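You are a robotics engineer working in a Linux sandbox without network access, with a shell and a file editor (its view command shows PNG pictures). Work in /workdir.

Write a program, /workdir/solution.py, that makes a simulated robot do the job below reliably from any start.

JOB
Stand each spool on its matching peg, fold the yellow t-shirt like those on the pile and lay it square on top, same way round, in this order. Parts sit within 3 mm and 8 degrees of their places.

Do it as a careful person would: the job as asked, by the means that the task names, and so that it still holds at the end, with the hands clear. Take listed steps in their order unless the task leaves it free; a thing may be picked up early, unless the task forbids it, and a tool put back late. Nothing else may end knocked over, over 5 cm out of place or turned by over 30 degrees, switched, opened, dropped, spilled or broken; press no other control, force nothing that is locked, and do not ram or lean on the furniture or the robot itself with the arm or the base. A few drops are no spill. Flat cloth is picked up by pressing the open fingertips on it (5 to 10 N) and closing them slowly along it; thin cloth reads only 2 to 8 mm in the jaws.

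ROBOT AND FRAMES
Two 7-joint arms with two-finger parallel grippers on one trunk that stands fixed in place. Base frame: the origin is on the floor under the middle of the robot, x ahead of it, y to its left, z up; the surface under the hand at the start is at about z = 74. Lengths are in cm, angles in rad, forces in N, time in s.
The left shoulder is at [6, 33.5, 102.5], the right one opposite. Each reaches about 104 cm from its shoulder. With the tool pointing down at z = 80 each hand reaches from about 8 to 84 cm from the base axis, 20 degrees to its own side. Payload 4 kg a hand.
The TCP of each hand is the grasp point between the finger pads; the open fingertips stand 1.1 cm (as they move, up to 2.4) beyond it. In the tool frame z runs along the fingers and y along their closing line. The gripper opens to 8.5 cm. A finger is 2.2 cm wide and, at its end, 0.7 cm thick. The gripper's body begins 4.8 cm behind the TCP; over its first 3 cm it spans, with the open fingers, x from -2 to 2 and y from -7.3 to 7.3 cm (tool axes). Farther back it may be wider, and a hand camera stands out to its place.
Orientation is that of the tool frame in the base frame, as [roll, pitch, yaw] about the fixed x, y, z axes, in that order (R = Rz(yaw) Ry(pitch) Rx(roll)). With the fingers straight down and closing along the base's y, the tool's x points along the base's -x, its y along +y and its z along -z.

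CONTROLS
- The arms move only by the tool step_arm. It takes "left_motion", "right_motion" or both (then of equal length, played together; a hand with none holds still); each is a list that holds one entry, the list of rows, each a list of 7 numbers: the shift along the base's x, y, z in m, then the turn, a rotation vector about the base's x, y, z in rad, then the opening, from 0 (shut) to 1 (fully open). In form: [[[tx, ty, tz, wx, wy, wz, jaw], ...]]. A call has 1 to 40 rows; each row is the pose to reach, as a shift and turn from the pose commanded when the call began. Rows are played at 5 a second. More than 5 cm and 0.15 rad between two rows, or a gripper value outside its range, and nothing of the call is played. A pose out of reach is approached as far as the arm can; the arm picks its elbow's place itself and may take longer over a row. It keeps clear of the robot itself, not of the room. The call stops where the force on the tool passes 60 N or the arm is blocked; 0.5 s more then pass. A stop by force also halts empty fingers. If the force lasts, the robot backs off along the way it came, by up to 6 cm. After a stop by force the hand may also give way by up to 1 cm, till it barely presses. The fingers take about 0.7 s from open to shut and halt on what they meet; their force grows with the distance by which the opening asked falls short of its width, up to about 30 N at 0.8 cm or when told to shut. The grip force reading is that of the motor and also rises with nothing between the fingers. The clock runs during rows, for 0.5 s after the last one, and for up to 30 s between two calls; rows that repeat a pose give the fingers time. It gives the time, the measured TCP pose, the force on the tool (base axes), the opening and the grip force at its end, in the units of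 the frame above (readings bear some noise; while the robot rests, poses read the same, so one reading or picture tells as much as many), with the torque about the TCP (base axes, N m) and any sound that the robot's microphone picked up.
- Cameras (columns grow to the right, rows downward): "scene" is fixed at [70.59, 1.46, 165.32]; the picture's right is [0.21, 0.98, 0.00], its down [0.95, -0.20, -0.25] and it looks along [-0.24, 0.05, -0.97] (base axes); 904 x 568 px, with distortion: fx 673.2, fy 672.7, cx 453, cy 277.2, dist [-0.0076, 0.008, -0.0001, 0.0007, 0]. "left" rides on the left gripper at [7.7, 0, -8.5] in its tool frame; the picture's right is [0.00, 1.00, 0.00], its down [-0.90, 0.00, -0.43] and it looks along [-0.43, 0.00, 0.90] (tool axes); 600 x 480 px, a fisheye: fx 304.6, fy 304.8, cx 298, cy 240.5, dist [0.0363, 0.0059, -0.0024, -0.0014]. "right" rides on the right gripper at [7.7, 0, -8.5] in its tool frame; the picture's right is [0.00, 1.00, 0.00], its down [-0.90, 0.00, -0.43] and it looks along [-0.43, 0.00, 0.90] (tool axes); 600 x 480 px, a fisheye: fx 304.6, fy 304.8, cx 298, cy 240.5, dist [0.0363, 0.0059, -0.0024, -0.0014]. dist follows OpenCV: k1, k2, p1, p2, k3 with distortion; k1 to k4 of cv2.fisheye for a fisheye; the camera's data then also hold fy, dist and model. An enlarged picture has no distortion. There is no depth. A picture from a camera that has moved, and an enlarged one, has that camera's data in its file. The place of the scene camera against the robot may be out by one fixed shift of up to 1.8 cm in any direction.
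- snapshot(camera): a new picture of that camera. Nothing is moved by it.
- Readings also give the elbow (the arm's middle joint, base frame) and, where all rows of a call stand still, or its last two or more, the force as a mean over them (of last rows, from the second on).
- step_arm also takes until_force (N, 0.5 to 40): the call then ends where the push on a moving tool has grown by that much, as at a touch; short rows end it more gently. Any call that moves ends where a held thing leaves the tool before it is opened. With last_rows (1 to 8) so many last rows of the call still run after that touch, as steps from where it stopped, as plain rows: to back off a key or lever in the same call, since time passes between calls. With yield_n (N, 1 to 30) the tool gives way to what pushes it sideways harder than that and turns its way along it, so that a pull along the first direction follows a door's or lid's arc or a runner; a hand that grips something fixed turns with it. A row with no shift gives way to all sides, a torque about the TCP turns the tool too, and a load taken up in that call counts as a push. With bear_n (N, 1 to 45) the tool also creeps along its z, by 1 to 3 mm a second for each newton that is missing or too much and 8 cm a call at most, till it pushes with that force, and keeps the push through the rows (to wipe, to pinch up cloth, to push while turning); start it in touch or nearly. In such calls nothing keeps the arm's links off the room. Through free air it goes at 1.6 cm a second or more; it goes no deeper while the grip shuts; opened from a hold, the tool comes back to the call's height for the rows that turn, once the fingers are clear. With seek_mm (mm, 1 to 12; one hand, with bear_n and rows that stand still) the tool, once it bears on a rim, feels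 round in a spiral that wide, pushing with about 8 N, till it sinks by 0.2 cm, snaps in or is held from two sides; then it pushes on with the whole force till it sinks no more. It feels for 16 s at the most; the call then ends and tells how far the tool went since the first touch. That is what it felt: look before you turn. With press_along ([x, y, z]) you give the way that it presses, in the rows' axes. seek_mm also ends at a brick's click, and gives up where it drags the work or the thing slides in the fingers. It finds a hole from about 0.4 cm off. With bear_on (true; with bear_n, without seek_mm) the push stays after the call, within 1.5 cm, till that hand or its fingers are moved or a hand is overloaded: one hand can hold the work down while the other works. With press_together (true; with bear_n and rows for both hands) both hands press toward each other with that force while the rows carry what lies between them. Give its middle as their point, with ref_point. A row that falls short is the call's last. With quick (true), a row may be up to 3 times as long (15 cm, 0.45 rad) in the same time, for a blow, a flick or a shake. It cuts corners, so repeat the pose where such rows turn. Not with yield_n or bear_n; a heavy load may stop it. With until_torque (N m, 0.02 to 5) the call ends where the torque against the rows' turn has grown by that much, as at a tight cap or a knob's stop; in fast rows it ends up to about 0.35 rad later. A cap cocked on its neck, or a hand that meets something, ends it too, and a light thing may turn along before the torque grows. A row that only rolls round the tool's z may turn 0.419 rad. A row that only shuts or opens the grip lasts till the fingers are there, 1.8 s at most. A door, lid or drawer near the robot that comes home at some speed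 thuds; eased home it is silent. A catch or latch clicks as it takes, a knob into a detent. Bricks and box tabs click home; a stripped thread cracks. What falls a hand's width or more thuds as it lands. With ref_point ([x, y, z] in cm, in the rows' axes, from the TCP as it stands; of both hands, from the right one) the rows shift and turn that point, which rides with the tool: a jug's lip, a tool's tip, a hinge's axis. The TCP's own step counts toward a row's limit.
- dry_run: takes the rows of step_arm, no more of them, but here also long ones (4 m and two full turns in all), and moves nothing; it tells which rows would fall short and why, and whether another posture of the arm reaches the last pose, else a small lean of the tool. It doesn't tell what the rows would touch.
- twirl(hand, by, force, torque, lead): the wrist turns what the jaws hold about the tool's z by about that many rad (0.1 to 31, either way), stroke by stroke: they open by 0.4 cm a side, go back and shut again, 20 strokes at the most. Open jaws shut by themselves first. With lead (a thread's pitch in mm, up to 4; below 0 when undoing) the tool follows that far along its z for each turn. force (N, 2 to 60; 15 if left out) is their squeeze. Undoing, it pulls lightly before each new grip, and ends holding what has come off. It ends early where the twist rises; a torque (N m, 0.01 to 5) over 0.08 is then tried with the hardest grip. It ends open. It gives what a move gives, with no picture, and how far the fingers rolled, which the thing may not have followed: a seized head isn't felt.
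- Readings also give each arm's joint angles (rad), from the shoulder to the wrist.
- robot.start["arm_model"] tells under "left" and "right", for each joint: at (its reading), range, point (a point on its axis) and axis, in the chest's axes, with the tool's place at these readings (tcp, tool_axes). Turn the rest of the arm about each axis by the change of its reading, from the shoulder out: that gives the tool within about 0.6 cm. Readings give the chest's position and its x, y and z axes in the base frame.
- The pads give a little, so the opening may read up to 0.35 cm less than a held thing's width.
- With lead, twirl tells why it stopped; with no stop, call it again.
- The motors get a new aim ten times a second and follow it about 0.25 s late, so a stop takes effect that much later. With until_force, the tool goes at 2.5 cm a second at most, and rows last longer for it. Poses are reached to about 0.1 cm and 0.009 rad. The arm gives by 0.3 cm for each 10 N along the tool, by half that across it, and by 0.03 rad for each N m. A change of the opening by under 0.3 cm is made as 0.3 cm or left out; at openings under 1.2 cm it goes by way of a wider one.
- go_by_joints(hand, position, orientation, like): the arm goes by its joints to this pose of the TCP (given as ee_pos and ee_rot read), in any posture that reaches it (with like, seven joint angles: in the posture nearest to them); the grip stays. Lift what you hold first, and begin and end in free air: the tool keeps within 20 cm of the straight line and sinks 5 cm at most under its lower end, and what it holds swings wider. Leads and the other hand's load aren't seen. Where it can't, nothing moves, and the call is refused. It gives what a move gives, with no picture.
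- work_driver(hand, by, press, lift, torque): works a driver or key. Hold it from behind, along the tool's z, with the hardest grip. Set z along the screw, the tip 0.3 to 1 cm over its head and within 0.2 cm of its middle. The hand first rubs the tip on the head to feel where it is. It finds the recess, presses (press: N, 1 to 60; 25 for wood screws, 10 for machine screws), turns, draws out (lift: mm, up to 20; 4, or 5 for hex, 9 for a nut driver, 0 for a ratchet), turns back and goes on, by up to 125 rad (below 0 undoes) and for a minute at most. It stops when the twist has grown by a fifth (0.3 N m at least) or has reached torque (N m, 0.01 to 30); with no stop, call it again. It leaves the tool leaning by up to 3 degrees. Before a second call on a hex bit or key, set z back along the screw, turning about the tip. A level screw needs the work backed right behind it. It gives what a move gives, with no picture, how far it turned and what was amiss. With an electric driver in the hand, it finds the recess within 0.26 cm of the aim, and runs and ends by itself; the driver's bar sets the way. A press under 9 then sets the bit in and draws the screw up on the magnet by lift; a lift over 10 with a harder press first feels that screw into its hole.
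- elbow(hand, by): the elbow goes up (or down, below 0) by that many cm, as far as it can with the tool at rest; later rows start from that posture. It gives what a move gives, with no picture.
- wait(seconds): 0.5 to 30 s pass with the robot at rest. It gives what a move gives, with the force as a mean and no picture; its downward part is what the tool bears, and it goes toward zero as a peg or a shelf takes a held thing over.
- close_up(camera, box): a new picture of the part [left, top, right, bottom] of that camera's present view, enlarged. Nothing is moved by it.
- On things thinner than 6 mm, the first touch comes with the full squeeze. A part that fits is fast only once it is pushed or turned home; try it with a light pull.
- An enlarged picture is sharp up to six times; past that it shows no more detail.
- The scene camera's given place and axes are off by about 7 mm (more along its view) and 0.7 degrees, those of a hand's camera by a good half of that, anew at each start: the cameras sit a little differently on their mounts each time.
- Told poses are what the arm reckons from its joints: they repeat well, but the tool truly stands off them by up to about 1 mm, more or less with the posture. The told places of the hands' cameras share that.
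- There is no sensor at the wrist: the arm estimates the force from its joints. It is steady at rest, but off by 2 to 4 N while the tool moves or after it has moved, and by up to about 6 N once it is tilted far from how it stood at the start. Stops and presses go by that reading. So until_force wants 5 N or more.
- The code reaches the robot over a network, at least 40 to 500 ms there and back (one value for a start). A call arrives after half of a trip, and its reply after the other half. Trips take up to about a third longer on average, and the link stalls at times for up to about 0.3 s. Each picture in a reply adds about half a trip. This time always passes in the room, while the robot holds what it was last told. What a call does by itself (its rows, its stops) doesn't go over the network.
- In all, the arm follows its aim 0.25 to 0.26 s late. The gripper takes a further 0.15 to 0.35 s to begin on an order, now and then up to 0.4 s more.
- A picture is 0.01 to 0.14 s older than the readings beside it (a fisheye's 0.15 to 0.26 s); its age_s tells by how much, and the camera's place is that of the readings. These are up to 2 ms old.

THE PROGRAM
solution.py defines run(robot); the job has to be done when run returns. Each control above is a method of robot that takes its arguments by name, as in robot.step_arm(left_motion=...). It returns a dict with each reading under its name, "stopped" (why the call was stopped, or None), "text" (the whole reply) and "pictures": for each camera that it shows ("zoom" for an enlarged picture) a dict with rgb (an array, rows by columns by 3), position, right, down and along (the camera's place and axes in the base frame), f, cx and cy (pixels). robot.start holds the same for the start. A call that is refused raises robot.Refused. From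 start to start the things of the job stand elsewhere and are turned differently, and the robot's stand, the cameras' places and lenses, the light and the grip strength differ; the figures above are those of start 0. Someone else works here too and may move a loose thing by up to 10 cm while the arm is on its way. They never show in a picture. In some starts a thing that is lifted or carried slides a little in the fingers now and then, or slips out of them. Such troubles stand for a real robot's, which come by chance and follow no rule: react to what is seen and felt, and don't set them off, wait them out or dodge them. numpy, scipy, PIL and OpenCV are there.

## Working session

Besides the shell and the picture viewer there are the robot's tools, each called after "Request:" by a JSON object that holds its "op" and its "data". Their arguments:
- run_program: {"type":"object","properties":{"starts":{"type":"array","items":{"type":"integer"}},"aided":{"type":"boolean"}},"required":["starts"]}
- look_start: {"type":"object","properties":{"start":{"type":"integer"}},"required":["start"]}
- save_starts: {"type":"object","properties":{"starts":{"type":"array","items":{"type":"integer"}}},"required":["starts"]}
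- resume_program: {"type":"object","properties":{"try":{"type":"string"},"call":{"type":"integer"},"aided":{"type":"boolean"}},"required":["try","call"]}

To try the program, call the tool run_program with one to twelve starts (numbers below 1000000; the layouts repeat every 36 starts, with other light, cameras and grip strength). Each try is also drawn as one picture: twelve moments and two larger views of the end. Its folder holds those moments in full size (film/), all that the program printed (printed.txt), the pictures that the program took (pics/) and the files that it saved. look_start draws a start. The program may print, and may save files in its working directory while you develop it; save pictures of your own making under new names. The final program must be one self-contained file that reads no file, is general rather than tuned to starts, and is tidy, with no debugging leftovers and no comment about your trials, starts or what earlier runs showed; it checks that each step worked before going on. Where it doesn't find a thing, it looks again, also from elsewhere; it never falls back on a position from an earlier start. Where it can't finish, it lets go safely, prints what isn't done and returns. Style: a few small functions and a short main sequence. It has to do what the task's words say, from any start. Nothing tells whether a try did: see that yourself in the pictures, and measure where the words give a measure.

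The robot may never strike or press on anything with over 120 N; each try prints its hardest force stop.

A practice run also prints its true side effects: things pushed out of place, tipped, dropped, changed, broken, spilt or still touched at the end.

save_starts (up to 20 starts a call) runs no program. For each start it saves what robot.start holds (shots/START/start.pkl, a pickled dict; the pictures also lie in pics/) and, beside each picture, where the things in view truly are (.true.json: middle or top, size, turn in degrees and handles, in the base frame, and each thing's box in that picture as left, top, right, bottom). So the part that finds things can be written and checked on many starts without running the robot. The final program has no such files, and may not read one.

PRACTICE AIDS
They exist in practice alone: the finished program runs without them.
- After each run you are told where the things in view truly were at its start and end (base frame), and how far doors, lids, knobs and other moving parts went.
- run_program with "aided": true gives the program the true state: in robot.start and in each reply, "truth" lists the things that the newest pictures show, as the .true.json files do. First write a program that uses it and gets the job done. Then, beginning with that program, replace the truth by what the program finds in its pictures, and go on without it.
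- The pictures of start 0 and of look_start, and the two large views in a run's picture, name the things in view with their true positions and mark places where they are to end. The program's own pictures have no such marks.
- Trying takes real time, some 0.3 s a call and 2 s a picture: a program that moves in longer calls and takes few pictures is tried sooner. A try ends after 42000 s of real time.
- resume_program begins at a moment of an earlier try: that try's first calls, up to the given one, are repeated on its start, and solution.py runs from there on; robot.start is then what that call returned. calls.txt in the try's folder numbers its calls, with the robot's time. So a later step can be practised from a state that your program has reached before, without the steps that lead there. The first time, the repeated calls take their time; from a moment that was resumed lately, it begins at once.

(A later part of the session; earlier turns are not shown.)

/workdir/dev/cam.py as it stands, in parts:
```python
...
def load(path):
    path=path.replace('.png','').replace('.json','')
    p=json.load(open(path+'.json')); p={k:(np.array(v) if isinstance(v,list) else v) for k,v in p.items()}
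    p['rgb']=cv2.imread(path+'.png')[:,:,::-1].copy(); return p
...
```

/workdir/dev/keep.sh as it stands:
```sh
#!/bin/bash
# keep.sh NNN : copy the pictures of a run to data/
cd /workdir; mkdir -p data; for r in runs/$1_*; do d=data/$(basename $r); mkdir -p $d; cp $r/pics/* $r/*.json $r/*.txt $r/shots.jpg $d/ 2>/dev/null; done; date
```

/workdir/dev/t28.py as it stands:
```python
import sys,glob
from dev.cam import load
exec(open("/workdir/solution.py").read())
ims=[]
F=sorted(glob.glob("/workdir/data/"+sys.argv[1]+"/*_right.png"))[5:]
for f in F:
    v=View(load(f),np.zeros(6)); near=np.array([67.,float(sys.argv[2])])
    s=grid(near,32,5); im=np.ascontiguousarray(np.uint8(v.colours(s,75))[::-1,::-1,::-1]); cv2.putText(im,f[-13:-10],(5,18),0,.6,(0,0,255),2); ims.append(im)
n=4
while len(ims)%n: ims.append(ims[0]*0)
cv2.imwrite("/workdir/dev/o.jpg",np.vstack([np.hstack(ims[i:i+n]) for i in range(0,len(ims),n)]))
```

Request:
{"op": "run_program", "data": {"starts": [2031,3025,3026,3028,3030,3032,3033,3034,3036,3040,3043,3049], "aided": false}}

```text
start 2031: the program ran to its end; ended at 400 s after 188 calls; force stops 0; side effects: none; picture: runs/066_start2031/film.png
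truly, at the start (base frame, cm): red spool middle [61.1, -9.2, 76.0], turned -167.0 degrees; white spool middle [69.3, 0.3, 76.0], turned 157.0 degrees; blue spool middle [46.9, 4.2, 76.0], turned -39.0 degrees; orange spool middle [49.3, -9.5, 76.0], turned 2.0 degrees; green spool middle [61.2, -3.0, 76.0], turned -85.0 degrees; yellow t-shirt middle [67.5, -30.0, 74.2], its own corners (two of the hem, then the upper outer ends) [[47.0, -45.1, 74.2], [47.0, -14.9, 74.3], [77.6, -7.0, 74.3], [77.6, -53.0, 74.3]], the middle of its top edge [85.5, -30.0, 74.2], 100% lying open; spool holder middle [64.0, 9.5, 76.3], turned 0.0 degrees; folded green t-shirt middle [66.6, -68.0, 77.0], turned -113.0 degrees; folded blue t-shirt middle [66.9, -67.8, 75.0], turned -116.0 degrees
truly, at the end (base frame, cm): red spool middle [54.8, 9.5, 77.6], turned -129.0 degrees; white spool middle [59.4, 9.4, 77.6], turned -179.0 degrees; blue spool middle [64.1, 9.5, 77.6], turned -2.0 degrees; orange spool middle [68.6, 9.5, 77.6], turned 46.0 degrees; green spool middle [73.3, 9.5, 77.6], turned -52.0 degrees; yellow t-shirt middle [66.6, -67.9, 79.3], its own corners (two of the hem, then the upper outer ends) [[75.6, -68.0, 79.1], [72.6, -73.8, 78.9], [71.0, -65.9, 79.8], [69.2, -66.2, 78.6]], the middle of its top edge [75.5, -71.2, 78.4], 28% lying open; spool holder middle [64.0, 9.5, 76.3], turned 0.0 degrees
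Done: the spools are on their pegs and the folded shirt is on the pile.

start 3025: the program ran to its end; ended at 355 s after 178 calls; force stops 0; side effects: none; picture: runs/066_start3025/film.png
truly, at the start (base frame, cm): red spool middle [65.3, 8.0, 76.0], turned 132.0 degrees; white spool middle [52.5, 9.5, 76.0], turned 41.0 degrees; blue spool middle [58.4, 12.8, 76.0], turned 32.0 degrees; orange spool middle [48.8, 21.9, 76.0], turned -125.0 degrees; green spool middle [74.5, 14.6, 76.0], turned 39.0 degrees; yellow t-shirt middle [67.5, -15.0, 74.2], its own corners (two of the hem, then the upper outer ends) [[47.0, -30.1, 74.2], [47.0, 0.1, 74.3], [77.6, 8.0, 74.3], [77.6, -38.0, 74.3]], the middle of its top edge [85.5, -15.0, 74.2], 100% lying open; spool holder middle [64.0, 24.5, 76.3], turned 0.0 degrees
truly, at the end (base frame, cm): red spool middle [54.8, 24.6, 77.6], turned 155.0 degrees; white spool middle [59.4, 24.5, 77.6], turned 71.0 degrees; blue spool middle [64.0, 24.5, 77.6], turned 53.0 degrees; orange spool middle [68.7, 24.5, 77.6], turned -109.0 degrees; green spool middle [73.3, 24.5, 77.6], turned 54.0 degrees; yellow t-shirt middle [61.2, -50.5, 79.2], its own corners (two of the hem, then the upper outer ends) [[68.4, -44.2, 79.1], [69.6, -52.5, 79.2], [63.7, -46.0, 79.4], [65.3, -53.3, 79.0]], the middle of its top edge [70.8, -49.4, 78.3], 28% lying open; spool holder middle [64.0, 24.5, 76.3], turned 0.0 degrees; folded green t-shirt middle [62.1, -50.7, 77.0], turned -83.0 degrees; folded blue t-shirt middle [62.6, -49.8, 75.0], turned -85.0 degrees
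Done: the spools are on their pegs and the folded shirt is on the pile.

start 3026: the program ran to its end; ended at 446 s after 191 calls; force stops 0; side effects: none; picture: runs/066_start3026/film.png
truly, at the start (base frame, cm): red spool middle [68.1, 2.6, 76.0], turned -125.0 degrees; white spool middle [60.1, 3.6, 76.0], turned -57.0 degrees; blue spool middle [59.8, 10.1, 76.0], turned -97.0 degrees; orange spool middle [48.1, 1.5, 76.0], turned -164.0 degrees; green spool middle [85.7, 3.0, 76.0], turned 117.0 degrees; yellow t-shirt middle [67.5, -20.0, 74.2], its own corners (two of the hem, then the upper outer ends) [[47.0, -35.0, 74.2], [47.0, -4.9, 74.3], [77.6, 3.1, 74.3], [77.6, -43.0, 74.3]], the middle of its top edge [85.5, -20.0, 74.2], 100% lying open; spool holder middle [64.0, 19.5, 76.3], turned 0.0 degrees
truly, at the end (base frame, cm): red spool middle [54.8, 19.5, 77.6], turned -99.0 degrees; white spool middle [59.4, 19.4, 77.6], turned -29.0 degrees; blue spool middle [64.1, 19.5, 77.6], turned -63.0 degrees; orange spool middle [68.6, 19.5, 77.6], turned -126.0 degrees; green spool middle [73.2, 19.5, 77.6], turned 139.0 degrees; yellow t-shirt middle [62.8, -57.8, 79.2], its own corners (two of the hem, then the upper outer ends) [[71.8, -57.4, 78.9], [68.2, -65.9, 79.1], [68.1, -56.4, 79.8], [65.5, -62.7, 78.8]], the middle of its top edge [70.0, -63.8, 78.7], 29% lying open; spool holder middle [64.0, 19.5, 76.3], turned 0.0 degrees; folded green t-shirt middle [63.1, -57.3, 77.0], turned -115.0 degrees; folded blue t-shirt middle [63.4, -57.1, 75.0], turned -118.0 degrees
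Done: the spools are on their pegs and the folded shirt is on the pile.

start 3028: the program ran to its end; ended at 441 s after 191 calls; force stops 0; side effects: none; picture: runs/066_start3028/film.png
truly, at the start (base frame, cm): red spool middle [81.5, 9.4, 76.0], turned -71.0 degrees; white spool middle [68.2, 11.9, 76.0], turned 150.0 degrees; blue spool middle [55.8, 1.2, 76.0], turned -151.0 degrees; orange spool middle [55.5, 10.8, 76.0], turned -60.0 degrees; green spool middle [48.3, 13.0, 76.0], turned 130.0 degrees; yellow t-shirt middle [67.5, -20.0, 74.2], its own corners (two of the hem, then the upper outer ends) [[47.0, -35.1, 74.2], [47.0, -4.9, 74.3], [77.6, 3.0, 74.3], [77.6, -43.0, 74.3]], the middle of its top edge [85.5, -20.0, 74.2], 100% lying open; spool holder middle [64.0, 19.5, 76.3], turned 0.0 degrees
truly, at the end (base frame, cm): red spool middle [54.8, 19.5, 77.6], turned -53.0 degrees; white spool middle [59.4, 19.4, 77.6], turned 180.0 degrees; blue spool middle [63.9, 19.5, 77.6], turned -118.0 degrees; orange spool middle [68.5, 19.5, 77.6], turned -35.0 degrees; green spool middle [73.2, 19.5, 77.6], turned 155.0 degrees; yellow t-shirt middle [60.8, -58.9, 79.2], its own corners (two of the hem, then the upper outer ends) [[68.3, -51.9, 79.0], [70.2, -62.2, 79.1], [64.0, -55.3, 79.1], [65.1, -61.3, 78.7]], the middle of its top edge [69.7, -58.2, 78.9], 28% lying open; spool holder middle [64.0, 19.5, 76.3], turned 0.0 degrees; folded green t-shirt middle [61.1, -58.6, 77.0], turned -81.0 degrees; folded blue t-shirt middle [61.6, -57.7, 75.0], turned -84.0 degrees
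Done: the spools are on their pegs and the folded shirt is on the pile.

start 3030: the program ran to its end; ended at 395 s after 191 calls; force stops 0; side effects: none; picture: runs/066_start3030/film.png
truly, at the start (base frame, cm): red spool middle [53.8, -1.1, 76.0], turned -42.0 degrees; white spool middle [60.6, 5.5, 76.0], turned -75.0 degrees; blue spool middle [68.1, 3.4, 76.0], turned -119.0 degrees; orange spool middle [54.0, 12.0, 76.0], turned 155.0 degrees; green spool middle [70.1, 9.8, 76.0], turned -95.0 degrees; yellow t-shirt middle [67.5, -20.0, 74.2], its own corners (two of the hem, then the upper outer ends) [[47.0, -35.0, 74.2], [47.0, -4.9, 74.3], [77.6, 3.1, 74.3], [77.6, -43.0, 74.3]], the middle of its top edge [85.5, -20.0, 74.2], 100% lying open; spool holder middle [64.0, 19.5, 76.3], turned 0.0 degrees; folded green t-shirt middle [58.0, -53.8, 77.0], turned -86.0 degrees; folded blue t-shirt middle [58.6, -53.2, 75.0], turned -89.0 degrees
truly, at the end (base frame, cm): red spool middle [54.9, 19.3, 77.6], turned 0.0 degrees; white spool middle [59.5, 19.3, 77.6], turned -47.0 degrees; blue spool middle [64.0, 19.4, 77.6], turned -93.0 degrees; orange spool middle [68.7, 19.3, 77.6], turned -170.0 degrees; green spool middle [73.2, 19.3, 77.6], turned -97.0 degrees; yellow t-shirt middle [58.3, -53.5, 79.3], its own corners (two of the hem, then the upper outer ends) [[65.3, -47.3, 78.9], [66.9, -55.8, 79.2], [61.5, -48.8, 79.5], [63.3, -56.0, 79.2]], the middle of its top edge [67.8, -53.2, 78.4], 27% lying open; spool holder middle [64.0, 19.4, 76.3], turned 0.0 degrees; folded green t-shirt middle [58.0, -53.8, 77.0], turned -86.0 degrees; folded blue t-shirt middle [58.6, -53.2, 75.0], turned -89.0 degrees
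Done: the spools are on their pegs and the folded shirt is on the pile.

start 3032: the program ran to its end; ended at 436 s after 189 calls; force stops 0; side effects: none; picture: runs/066_start3032/film.png
truly, at the start (base frame, cm): red spool middle [66.6, 13.0, 76.0], turned -111.0 degrees; white spool middle [51.5, 0.3, 76.0], turned -94.0 degrees; blue spool middle [49.2, 8.2, 76.0], turned 22.0 degrees; orange spool middle [71.2, 6.9, 76.0], turned 118.0 degrees; green spool middle [61.8, 0.2, 76.0], turned -69.0 degrees; yellow t-shirt middle [67.5, -20.0, 74.2], its own corners (two of the hem, then the upper outer ends) [[47.0, -35.0, 74.2], [47.0, -4.9, 74.3], [77.6, 3.1, 74.3], [77.6, -43.0, 74.3]], the middle of its top edge [85.5, -20.0, 74.2], 100% lying open; spool holder middle [64.0, 19.5, 76.3], turned 0.0 degrees
truly, at the end (base frame, cm): red spool middle [54.8, 19.5, 77.6], turned -46.0 degrees; white spool middle [59.5, 19.5, 77.6], turned -58.0 degrees; blue spool middle [64.0, 19.5, 77.6], turned 52.0 degrees; orange spool middle [68.6, 19.5, 77.6], turned 143.0 degrees; green spool middle [73.2, 19.4, 77.6], turned -37.0 degrees; yellow t-shirt middle [61.2, -55.2, 79.2], its own corners (two of the hem, then the upper outer ends) [[70.4, -54.5, 79.0], [67.4, -62.9, 79.0], [66.0, -53.7, 79.3], [63.0, -60.6, 79.0]], the middle of its top edge [69.6, -58.7, 78.9], 28% lying open; spool holder middle [64.0, 19.5, 76.3], turned 0.0 degrees; folded green t-shirt middle [61.7, -55.5, 77.0], turned -115.0 degrees; folded blue t-shirt middle [62.0, -55.3, 75.0], turned -118.0 degrees
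Done: the spools are on their pegs and the folded shirt is on the pile.

start 3033: the program ran to its end; ended at 499 s after 251 calls; force stops 0; side effects: none; picture: runs/066_start3033/film.png
truly, at the start (base frame, cm): red spool middle [60.2, 20.0, 76.0], turned -47.0 degrees; white spool middle [67.5, 16.1, 76.0], turned -125.0 degrees; blue spool middle [52.6, 21.6, 76.0], turned -113.0 degrees; orange spool middle [70.3, 21.6, 76.0], turned 89.0 degrees; green spool middle [48.2, 15.5, 76.0], turned 17.0 degrees; yellow t-shirt middle [67.5, -10.0, 74.2], its own corners (two of the hem, then the upper outer ends) [[47.0, -25.0, 74.2], [47.0, 5.1, 74.3], [77.6, 13.1, 74.3], [77.6, -33.0, 74.3]], the middle of its top edge [85.5, -10.0, 74.2], 100% lying open; spool holder middle [64.0, 29.5, 76.3], turned 0.0 degrees
truly, at the end (base frame, cm): red spool middle [55.1, 29.5, 77.6], turned 70.0 degrees; white spool middle [59.7, 29.5, 77.6], turned -108.0 degrees; blue spool middle [64.2, 29.5, 77.6], turned -99.0 degrees; orange spool middle [68.9, 29.5, 77.6], turned 72.0 degrees; green spool middle [73.4, 29.5, 77.6], turned 38.0 degrees; yellow t-shirt middle [57.1, -45.4, 79.3], its own corners (two of the hem, then the upper outer ends) [[65.8, -43.0, 78.9], [65.3, -51.3, 79.1], [61.0, -42.3, 79.7], [60.1, -49.1, 79.1]], the middle of its top edge [66.1, -46.9, 78.9], 27% lying open; folded green t-shirt middle [57.7, -45.1, 77.0], turned -97.0 degrees; spool holder middle [64.2, 29.5, 76.3], turned 0.0 degrees; folded blue t-shirt middle [58.2, -44.7, 75.0], turned -100.0 degrees
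Done: the spools are on their pegs and the folded shirt is on the pile.

start 3034: the program ran to its end; ended at 401 s after 189 calls; force stops 0; side effects: none; picture: runs/066_start3034/film.png
truly, at the start (base frame, cm): red spool middle [69.7, 11.5, 76.0], turned 160.0 degrees; white spool middle [61.6, 5.4, 76.0], turned 42.0 degrees; blue spool middle [50.9, 3.3, 76.0], turned 75.0 degrees; orange spool middle [48.0, 18.1, 76.0], turned 91.0 degrees; green spool middle [58.6, -0.6, 76.0], turned -64.0 degrees; yellow t-shirt middle [67.5, -20.0, 74.2], its own corners (two of the hem, then the upper outer ends) [[47.0, -35.0, 74.2], [47.0, -4.9, 74.3], [77.6, 3.1, 74.3], [77.6, -43.0, 74.3]], the middle of its top edge [85.5, -20.0, 74.2], 100% lying open; spool holder middle [64.0, 19.5, 76.3], turned 0.0 degrees
truly, at the end (base frame, cm): red spool middle [55.1, 19.7, 77.6], turned 179.0 degrees; white spool middle [59.6, 19.6, 77.6], turned 68.0 degrees; blue spool middle [64.3, 19.6, 77.6], turned 108.0 degrees; orange spool middle [68.9, 19.5, 77.6], turned 107.0 degrees; green spool middle [73.5, 19.4, 77.6], turned -20.0 degrees; yellow t-shirt middle [61.9, -56.3, 79.2], its own corners (two of the hem, then the upper outer ends) [[71.1, -55.0, 79.0], [69.5, -61.5, 79.0], [66.3, -54.0, 79.7], [63.7, -60.2, 78.9]], the middle of its top edge [70.5, -59.0, 78.8], 27% lying open; spool holder middle [64.2, 19.6, 76.3], turned -1.0 degrees; folded green t-shirt middle [62.5, -56.3, 77.0], turned -103.0 degrees; folded blue t-shirt middle [62.9, -55.9, 75.0], turned -106.0 degrees
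Done: the spools are on their pegs and the folded shirt is on the pile.

start 3036: the program ran to its end; ended at 434 s after 214 calls; force stops 0; side effects: none; picture: runs/066_start3036/film.png
truly, at the start (base frame, cm): red spool middle [46.4, 20.3, 76.0], turned 172.0 degrees; white spool middle [57.9, 1.4, 76.0], turned 90.0 degrees; blue spool middle [66.2, 0.6, 76.0], turned 104.0 degrees; orange spool middle [51.4, 0.3, 76.0], turned 6.0 degrees; green spool middle [65.3, 8.7, 76.0], turned -45.0 degrees; yellow t-shirt middle [67.5, -20.0, 74.2], its own corners (two of the hem, then the upper outer ends) [[47.0, -35.0, 74.2], [47.0, -4.9, 74.3], [77.6, 3.1, 74.3], [77.6, -43.0, 74.3]], the middle of its top edge [85.5, -20.0, 74.2], 100% lying open; spool holder middle [64.0, 19.5, 76.3], turned 0.0 degrees
truly, at the end (base frame, cm): red spool middle [55.1, 19.8, 77.6], turned -171.0 degrees; white spool middle [59.8, 19.7, 77.6], turned 115.0 degrees; blue spool middle [64.3, 19.7, 77.6], turned 132.0 degrees; orange spool middle [68.9, 19.6, 77.6], turned 40.0 degrees; green spool middle [73.5, 19.6, 77.6], turned -24.0 degrees; yellow t-shirt middle [67.9, -58.7, 79.2], its own corners (two of the hem, then the upper outer ends) [[71.5, -51.0, 78.9], [76.9, -57.4, 79.1], [69.2, -53.8, 79.6], [72.5, -58.8, 78.7]], the middle of its top edge [76.5, -53.1, 78.2], 30% lying open; spool holder middle [64.3, 19.6, 76.3], turned -1.0 degrees
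Done: the spools are on their pegs and the folded shirt is on the pile.

start 3040: the program ran to its end; ended at 469 s after 192 calls; force stops 0; side effects: none; picture: runs/066_start3040/film.png
truly, at the start (base frame, cm): red spool middle [58.9, -0.2, 76.0], turned 175.0 degrees; white spool middle [55.8, 21.1, 76.0], turned -115.0 degrees; blue spool middle [66.7, -3.3, 76.0], turned 83.0 degrees; orange spool middle [80.5, 4.2, 76.0], turned -61.0 degrees; green spool middle [70.4, 7.2, 76.0], turned -107.0 degrees; yellow t-shirt middle [72.5, -25.0, 74.2], its own corners (two of the hem, then the upper outer ends) [[52.0, -40.0, 74.2], [52.0, -9.9, 74.3], [82.6, -1.9, 74.3], [82.6, -48.0, 74.3]], the middle of its top edge [90.5, -25.0, 74.2], 100% lying open; spool holder middle [69.0, 14.5, 76.3], turned 0.0 degrees
truly, at the end (base frame, cm): red spool middle [59.9, 14.6, 77.6], turned -151.0 degrees; white spool middle [64.5, 14.6, 77.6], turned -102.0 degrees; blue spool middle [69.1, 14.5, 77.6], turned 113.0 degrees; orange spool middle [73.7, 14.6, 77.6], turned -38.0 degrees; green spool middle [78.2, 14.5, 77.6], turned -73.0 degrees; yellow t-shirt middle [66.6, -62.5, 79.2], its own corners (two of the hem, then the upper outer ends) [[74.6, -58.9, 79.2], [75.1, -65.3, 79.0], [69.5, -58.3, 79.6], [70.5, -65.7, 79.0]], the middle of its top edge [76.0, -64.1, 78.6], 27% lying open; spool holder middle [69.0, 14.6, 76.3], turned 0.0 degrees
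Done: the spools are on their pegs and the folded shirt is on the pile.

start 3043: the program ran to its end; ended at 419 s after 199 calls; force stops 0; side effects: none; picture: runs/066_start3043/film.png
truly, at the start (base frame, cm): red spool middle [67.6, 2.4, 76.0], turned 133.0 degrees; white spool middle [52.8, 0.8, 76.0], turned -108.0 degrees; blue spool middle [58.1, -5.1, 76.0], turned -179.0 degrees; orange spool middle [61.0, 3.3, 76.0], turned -137.0 degrees; green spool middle [50.9, 8.6, 76.0], turned 91.0 degrees; yellow t-shirt middle [67.5, -25.0, 74.2], its own corners (two of the hem, then the upper outer ends) [[47.0, -40.0, 74.2], [47.0, -9.9, 74.3], [77.6, -1.9, 74.3], [77.6, -48.0, 74.3]], the middle of its top edge [85.5, -25.0, 74.2], 100% lying open; spool holder middle [64.0, 14.5, 76.3], turned 0.0 degrees
truly, at the end (base frame, cm): red spool middle [55.1, 14.6, 77.6], turned 159.0 degrees; white spool middle [59.7, 14.6, 77.6], turned -72.0 degrees; blue spool middle [64.3, 14.6, 77.6], turned -144.0 degrees; orange spool middle [68.8, 14.6, 77.6], turned -108.0 degrees; green spool middle [73.4, 14.5, 77.6], turned 85.0 degrees; yellow t-shirt middle [69.0, -61.4, 79.2], its own corners (two of the hem, then the upper outer ends) [[78.2, -58.7, 79.0], [74.9, -68.1, 79.0], [74.1, -59.6, 79.1], [72.2, -65.8, 79.1]], the middle of its top edge [77.5, -65.9, 78.2], 29% lying open; spool holder middle [64.2, 14.6, 76.3], turned 0.0 degrees
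Done: the spools are on their pegs and the folded shirt is on the pile.

start 3049: the program ran to its end; ended at 436 s after 210 calls; force stops 0; side effects: none; picture: runs/066_start3049/film.png
truly, at the start (base frame, cm): red spool middle [49.3, 3.2, 76.0], turned -29.0 degrees; white spool middle [52.7, 16.3, 76.0], turned -103.0 degrees; blue spool middle [53.1, -4.5, 76.0], turned 25.0 degrees; orange spool middle [61.3, 0.7, 76.0], turned 83.0 degrees; green spool middle [47.1, -12.1, 76.0], turned 5.0 degrees; yellow t-shirt middle [67.5, -30.0, 74.2], its own corners (two of the hem, then the upper outer ends) [[47.0, -45.0, 74.2], [47.0, -14.9, 74.3], [77.6, -6.9, 74.3], [77.6, -53.0, 74.3]], the middle of its top edge [85.5, -30.0, 74.2], 100% lying open; spool holder middle [64.0, 9.5, 76.3], turned 0.0 degrees; folded green t-shirt middle [63.7, -66.8, 77.0], turned -104.0 degrees; folded blue t-shirt middle [64.1, -66.5, 75.0], turned -107.0 degrees
truly, at the end (base frame, cm): red spool middle [55.3, 9.5, 77.6], turned -143.0 degrees; white spool middle [60.0, 9.4, 77.6], turned -82.0 degrees; blue spool middle [64.5, 9.6, 77.6], turned 65.0 degrees; orange spool middle [69.2, 9.6, 77.6], turned 109.0 degrees; green spool middle [73.7, 9.6, 77.6], turned 53.0 degrees; yellow t-shirt middle [62.8, -67.0, 79.2], its own corners (two of the hem, then the upper outer ends) [[71.7, -64.9, 79.0], [69.1, -73.2, 78.9], [67.1, -64.1, 79.4], [65.7, -71.1, 78.6]], the middle of its top edge [71.8, -70.2, 78.5], 28% lying open; spool holder middle [64.5, 9.5, 76.3], turned 0.0 degrees
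Done: the spools are on their pegs and the folded shirt is on the pile.
```

```bash
cd /workdir; cp solution.py dev/final_v3.py; dev/keep.sh 066; dev/py dev/judge.py 066; cat dev/judge.py | head -60
```

```text
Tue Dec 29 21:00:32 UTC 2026
066_start2031 off [0.5 0.2] ang -1.7 misfit 1.1 size 19.4 x 17.2 beyond pile 0.6 hidden 0.00 Done: th
066_start3025 off [-0.   0.5] ang 1.9 misfit 1.3 size 19.2 x 18.2 beyond pile 0.6 hidden 0.00 Done: th
066_start3026 off [ 0.2 -0.4] ang -5.5 misfit 1.2 size 18.6 x 18.8 beyond pile 1.6 hidden 0.00 Done: th
066_start3028 off [ 0.3 -0.1] ang 0.4 misfit 1.3 size 19.6 x 20.1 beyond pile 1.1 hidden 0.00 Done: th
066_start3030 off [0.8 0.7] ang 3.8 misfit 1.3 size 19.2 x 17.7 beyond pile 1.1 hidden 0.00 Done: th
066_start3032 off [-0.   0.2] ang 1.8 misfit 1.3 size 18.9 x 18.3 beyond pile 0.4 hidden 0.00 Done: th
066_start3033 off [ 0.1 -0.3] ang -1.0 misfit 1.2 size 19.2 x 18.4 beyond pile 0.7 hidden 0.00 Done: th
066_start3034 off [ 0.2 -0.1] ang -2.2 misfit 1.4 size 18.7 x 17.9 beyond pile 0.5 hidden 0.00 Done: th
066_start3036 off [-0.3 -0.3] ang -1.1 misfit 1.0 size 19.5 x 18.9 beyond pile 1.2 hidden 0.00 Done: th
066_start3040 off [-0.2  0.3] ang 3.7 misfit 1.1 size 18.8 x 18.0 beyond pile 0.6 hidden 0.00 Done: th
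066_start3043 off [0.8 0.3] ang 1.4 misfit 1.4 size 19.6 x 19.8 beyond pile 1.1 hidden 0.00 Done: th
066_start3049 off [-0.  -0.3] ang -1.6 misfit 1.1 size 19.0 x 18.7 beyond pile 0.9 hidden 0.00 Done: th
import sys,glob,pickle
from dev.cam import load
exec(open("/workdir/solution.py").read())
ims=[]
for d in sorted(sum([glob.glob("/workdir/data/"+p+"*") for p in sys.argv[1:]],[])):
    F=sorted(glob.glob(d+"/*_right.png")); last=View(load(F[-1]),np.zeros(6)); near=last.place[:2]+(10,0)
    pile=None
    for f in F[::-1][1:8]:
        v=View(load(f),np.zeros(6)); o=find_outline(v,near,PILE_TOP-0.8,GREEN)
        if o is not None and np.linalg.norm(v.place-last.place)<8 and cv2.contourArea(np.float32(o))>250:
            m=middle_of(o); s=grid(m,8,5); w=ring_mean(v.colours(s,PILE_TOP-.8)[...,2],0,1.8,5)*(np.linalg.norm(s-m,axis=-1)<6)
            pile=fit_edge(o,box_edge(18.5,17),[bearing(m-peaks(w,s,0,20)[0])])[0]; break
    if pile is None: print(d[-13:],"not on the pile"); continue
    z=PILE_TOP+2; o=find_outline(last,pile.centre,z,YELLOW); p,mis=fit_edge(o,PACKET,[pile.angle])
    s=grid(middle_of(o),8,5); w=ring_mean(last.colours(s,z)[...,2],0,1.8,5)*(np.linalg.norm(s-middle_of(o),axis=-1)<6); sun=peaks(w,s,0,20)[0]
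    hid=tinted(last.colours(circles(sun,[.5,1,1.5],np.arange(16)*np.pi/8),z),*YELLOW).mean()
    q=pile.within(o); out=np.maximum(np.abs(q)-(9.95,9.0),0).max()
    print(d[-13:],"off",np.round(pile.within(p.centre),1),"ang %.1f misfit %.1f size %.1f x %.1f beyond pile %.1f hidden %.2f"%(np.degrees(p.angle-pile.angle),mis,*np.ptp(p.within(o),axis=0),out,hid), open(d+"/printed.txt").read()[:8])
    st=np.arange(-156,156)/12
    im=np.ascontiguousarray(np.uint8(last.colours(pile.at(-st[:,None,None],-st[:,None]),z))[...,::-1]); cv2.rectangle(im,(48,37),(264,275),(255,0,0),1); cv2.putText(im,d.split("start")[-1],(5,18),0,.6,(0,0,255),2); ims.append(im)
n=min(4,len(ims))
while len(ims)%n: ims.append(ims[0]*0)
cv2.imwrite("/workdir/dev/o.jpg",np.vstack([np.hstack(ims[i:i+n]) for i in range(0,len(ims),n)]))
```

View /workdir/dev/o.jpg

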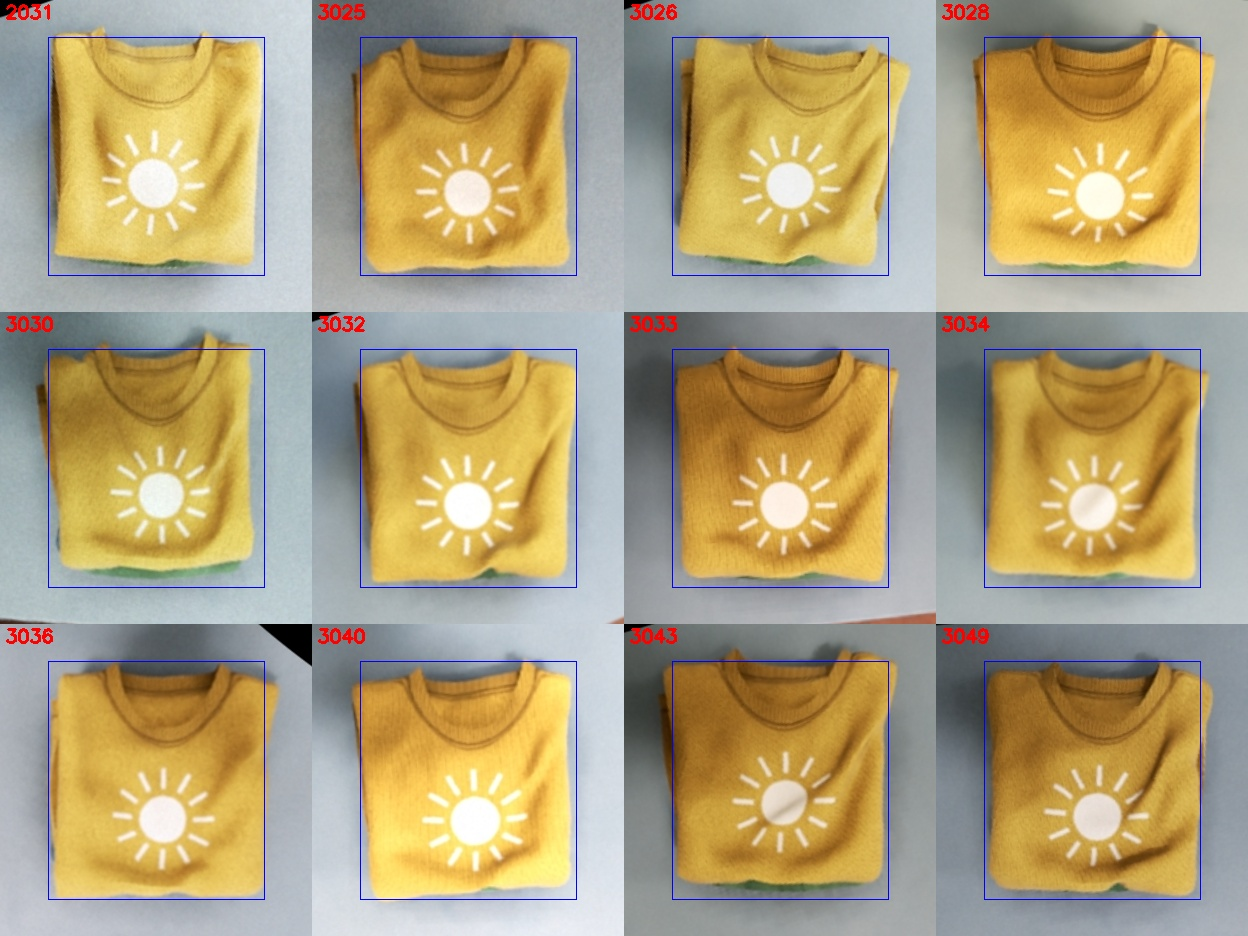

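```bash
cd /workdir; cat > dev/t34.py <<'E'
import sys,glob
from dev.cam import load
import numpy as np,cv2
for d in sorted(glob.glob("/workdir/data/"+sys.argv[1]+"*")):
    L=sorted(glob.glob(d+"/*_left.png")); R=sorted(glob.glob(d+"/*_right.png"))
    print(d[-13:],"left pics",len(L)-1,"right pics",len(R)-1,"last left call",L[-1][-12:-9], " ".join("%s:%.0f"%(f[-12:-9],load(f)['position'][2]) for f in L[5:]))
E
dev/py dev/t34.py 066; ls runs/066_start3033 runs/066_start3033/film
```

```text
066_start2031 left pics 18 right pics 18 last left call 116 028:94 035:94 044:94 051:94 060:94 067:94 076:94 083:94 092:94 099:94 108:111 111:106 114:113 116:111
066_start3025 left pics 18 right pics 16 last left call 115 028:94 035:94 044:94 051:94 060:94 067:94 076:94 083:94 092:94 099:94 107:111 111:106 113:113 115:111
066_start3026 left pics 18 right pics 17 last left call 117 028:95 035:95 044:94 052:94 061:94 068:94 077:94 084:94 093:94 100:94 108:111 112:106 114:113 117:111
066_start3028 left pics 18 right pics 17 last left call 116 028:94 035:94 044:94 052:94 061:94 068:94 077:94 084:94 092:94 099:94 108:111 111:106 114:113 116:111
066_start3030 left pics 18 right pics 18 last left call 115 028:94 035:94 044:94 051:94 060:94 067:94 076:94 083:94 091:94 098:94 107:111 110:106 113:113 115:111
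066_start3032 left pics 18 right pics 17 last left call 116 028:94 035:94 044:94 051:94 061:94 068:94 077:94 084:94 092:94 100:94 108:111 112:106 114:113 116:111
066_start3033 left pics 38 right pics 17 last left call 198 028:94 035:94 046:94 054:94 062:94 070:94 078:94 085:94 094:94 105:111 108:106 111:113 113:111 116:97 127:111 130:106 132:113 135:111 137:94 147:111 150:106 152:113 154:111 157:97 167:111 171:106 173:113 175:111 177:94 184:94 192:111 194:106 196:113 198:111
066_start3034 left pics 18 right pics 17 last left call 115 028:94 035:94 044:94 051:94 060:94 067:94 076:94 083:94 092:94 099:94 107:111 111:106 113:113 115:111
066_start3036 left pics 18 right pics 23 last left call 115 028:94 035:94 044:94 052:94 060:94 068:94 076:94 084:94 092:94 099:94 107:111 111:106 113:113 115:111
066_start3040 left pics 18 right pics 18 last left call 118 029:94 036:94 045:95 053:95 062:94 070:94 078:94 086:94 094:94 102:94 110:111 114:106 116:113 118:111
066_start3043 left pics 18 right pics 20 last left call 115 028:94 035:94 044:94 051:94 060:94 068:94 076:94 083:94 092:94 099:94 107:111 111:106 113:113 115:111
066_start3049 left pics 24 right pics 18 last left call 140 028:94 035:94 044:94 051:94 060:94 067:94 076:94 083:94 092:94 099:94 107:111 111:106 113:113 115:111 118:94 124:94 133:111 135:106 137:113 140:111
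runs/066_start3033:
calls.txt
film
film.png
pics
printed.txt
solution.py

runs/066_start3033/film:
00_0s.png
01_30s.png
02_61s.png
03_83s.png
04_107s.png
05_138s.png
06_176s.png
07_220s.png
08_277s.png
09_345s.png
10_427s.png
11_499s.png
```

View /workdir/runs/066_start3033/film.png

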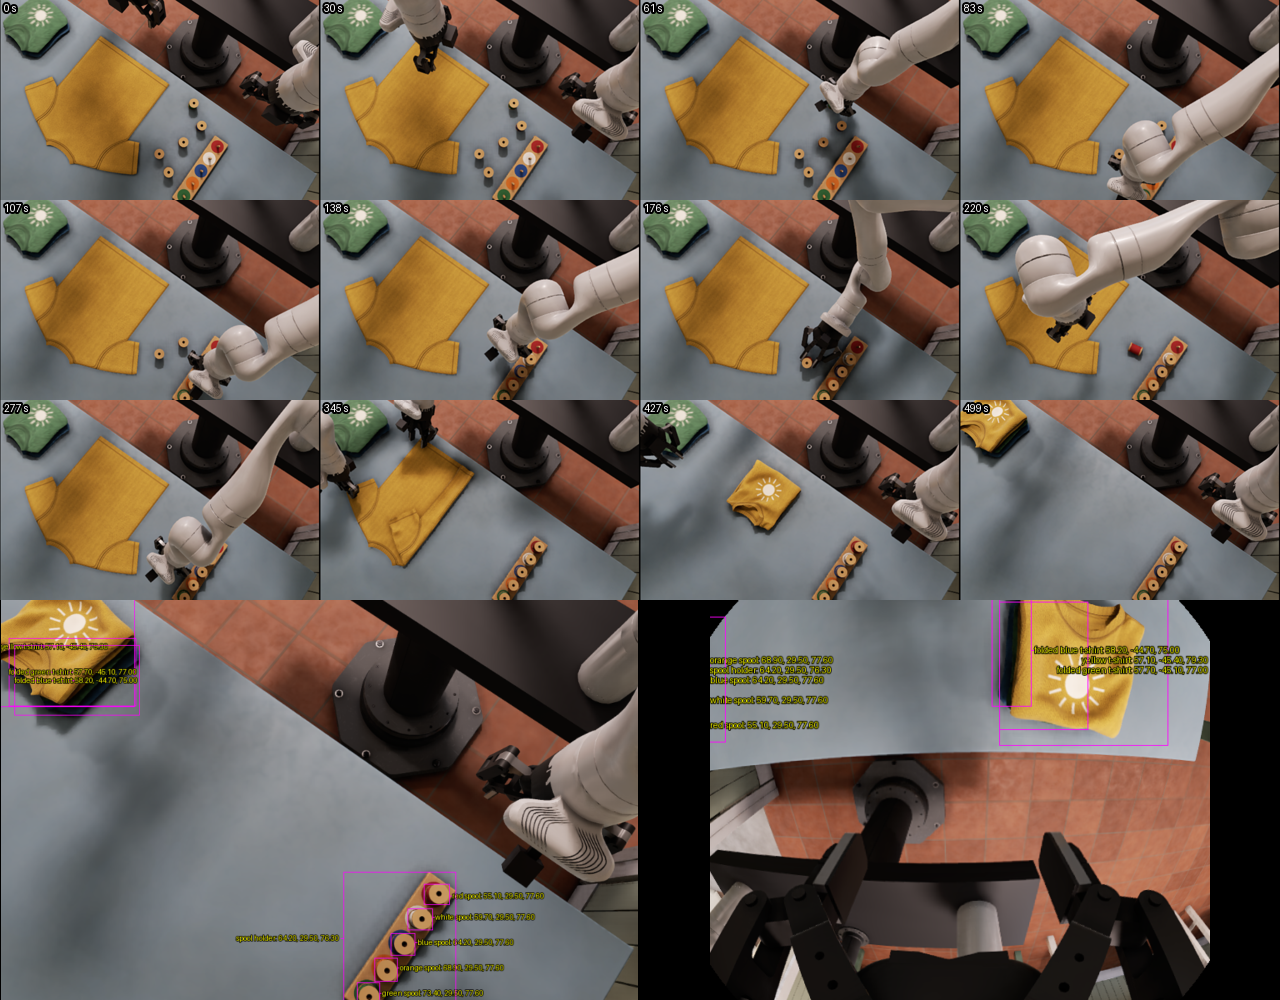

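```bash
cd /workdir; cat > dev/t35.py <<'E'
import sys,glob,cv2,numpy as np
ims=[]
for a in sys.argv[1:]:
    d,ns=a.split(":")
    for n in ns.split(","):
        im=cv2.resize(cv2.imread(glob.glob(f"/workdir/data/{d}/{n}_*.png")[0]),(400,320),interpolation=cv2.INTER_AREA); cv2.putText(im,d[-4:]+" "+n,(5,20),0,.7,(0,0,255),2); ims.append(im)
while len(ims)%4: ims.append(ims[0]*0)
cv2.imwrite("/workdir/dev/o.jpg",np.vstack([np.hstack(ims[i:i+4]) for i in range(0,len(ims),4)]))
E
dev/py dev/t35.py 066_start3033:094,111,116,132,137,152,157,177 066_start3049:099,113,118,124; sed -n '93,104p;115,126p;136,146p' data/066_start3033/calls.txt | tr '\n' ';'; echo; sed -n '91,106p' data/066_start3049/calls.txt | tr '\n' ';'
```

```text
93 164.1 s snapshot;94 167.1 s step_arm;95 169.6 s step_arm;96 171.3 s step_arm;97 175.8 s step_arm;98 177.2 s step_arm;99 179.0 s step_arm;100 180.4 s step_arm;101 185.4 s step_arm;102 185.5 s snapshot;103 187.8 s elbow;104 190.4 s step_arm;115 210.3 s step_arm;116 211.6 s step_arm;117 213.0 s step_arm;118 213.8 s step_arm;119 217.3 s step_arm;120 217.4 s snapshot;121 220.0 s step_arm;122 220.1 s snapshot;123 223.6 s step_arm;124 223.7 s snapshot;125 227.2 s step_arm;126 227.2 s snapshot;136 255.6 s step_arm;137 255.7 s snapshot;138 258.5 s elbow;139 261.1 s step_arm;140 261.2 s snapshot;141 264.6 s step_arm;142 264.7 s snapshot;143 268.1 s step_arm;144 268.2 s snapshot;145 273.2 s step_arm;146 273.3 s snapshot;
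91 162.6 s snapshot;92 166.2 s step_arm;93 166.3 s snapshot;94 172.5 s step_arm;95 172.7 s snapshot;96 173.6 s step_arm;97 176.7 s step_arm;98 178.7 s step_arm;99 180.1 s step_arm;100 181.6 s step_arm;101 181.7 s snapshot;102 183.1 s step_arm;103 184.1 s step_arm;104 186.8 s step_arm;105 188.1 s step_arm;106 189.4 s step_arm;
```

View /workdir/dev/o.jpg

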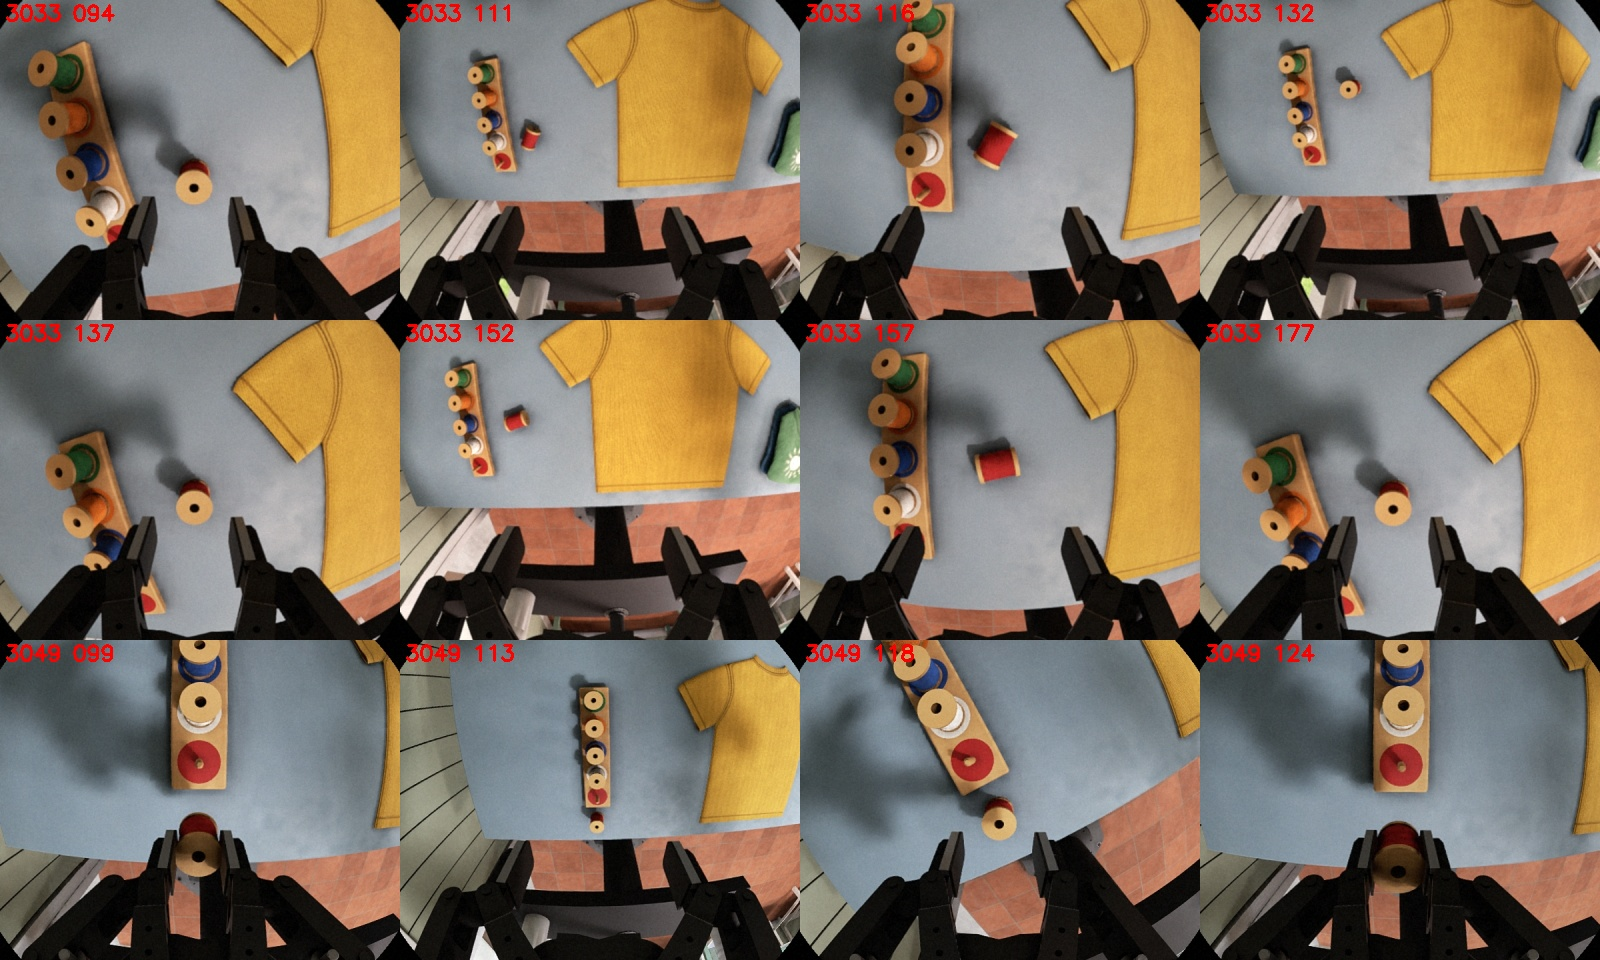

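```bash
cd /workdir; python3 - <<'E'
for s,a,b in (("3033",56,200),("3049",76,125)):
    L=[l.split() for l in open(f"data/066_start{s}/calls.txt")]
    print(s," ".join(("\n%s[snap]"%l[0] if l[3]=="snapshot" else "%s%.1f"%("" if l[3]=="step_arm" else l[3][0],float(l[1])-float(p[1]))) for p,l in zip(L[a-1:b],L[a:b])).replace("\n","| "))
E
dev/py dev/t28.py 066_start3036 -40
```

```text
3033 1.0 2.4 1.2 1.1 2.0 | 62[snap] 0.9 3.1 2.0 1.4 2.0 | 68[snap] 1.2 1.0 2.4 1.5 1.2 1.8 | 75[snap] 0.8 3.0 1.9 1.4 1.6 1.5 0.8 3.6 | 84[snap] e2.0 2.6 | 87[snap] 3.5 | 89[snap] 3.5 | 91[snap] 7.3 | 93[snap] 3.0 2.5 1.7 4.5 1.4 1.8 1.4 5.0 | 102[snap] e2.3 2.6 | 105[snap] 3.4 | 107[snap] 3.4 | 109[snap] 5.5 | 111[snap] 0.8 3.1 1.9 1.4 1.3 1.4 0.8 3.5 | 120[snap] 2.6 | 122[snap] 3.5 | 124[snap] 3.5 | 126[snap] 6.0 | 128[snap] 3.7 2.7 1.8 5.1 1.7 1.4 1.4 4.5 | 137[snap] e2.8 2.6 | 140[snap] 3.4 | 142[snap] 3.4 | 144[snap] 5.0 | 146[snap] 0.9 3.0 1.7 1.4 2.0 | 152[snap] 1.2 1.0 2.4 1.2 1.2 3.5 | 159[snap] 2.6 | 161[snap] 3.4 | 163[snap] 3.5 | 165[snap] 5.0 1.8 | 168[snap] 2.1 | 170[snap] 4.0 1.6 2.6 1.3 2.5 1.2 2.2 2.3 2.4 3.3 3.3 | 182[snap] 5.1 1.6 2.6 1.4 2.5 1.4 2.1 1.6 1.6 2.6 2.6 | 194[snap] 4.7 1.6 8.6 4.8 2.7 2.0
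3049 1.4 1.7 | 79[snap] 1.4 1.1 2.5 1.5 1.3 3.7 | 86[snap] e2.2 2.7 | 89[snap] 3.6 | 91[snap] 3.6 | 93[snap] 6.2 | 95[snap] 0.9 3.1 2.0 1.4 1.5 | 101[snap] 1.4 1.0 2.7 1.3 1.3 3.6 | 108[snap] 2.7 | 110[snap] 3.5 | 112[snap] 3.5 | 114[snap] 5.5 1.8 | 117[snap] 2.1 | 119[snap] 4.1 1.7 2.6 1.4 2.5 1.2
```

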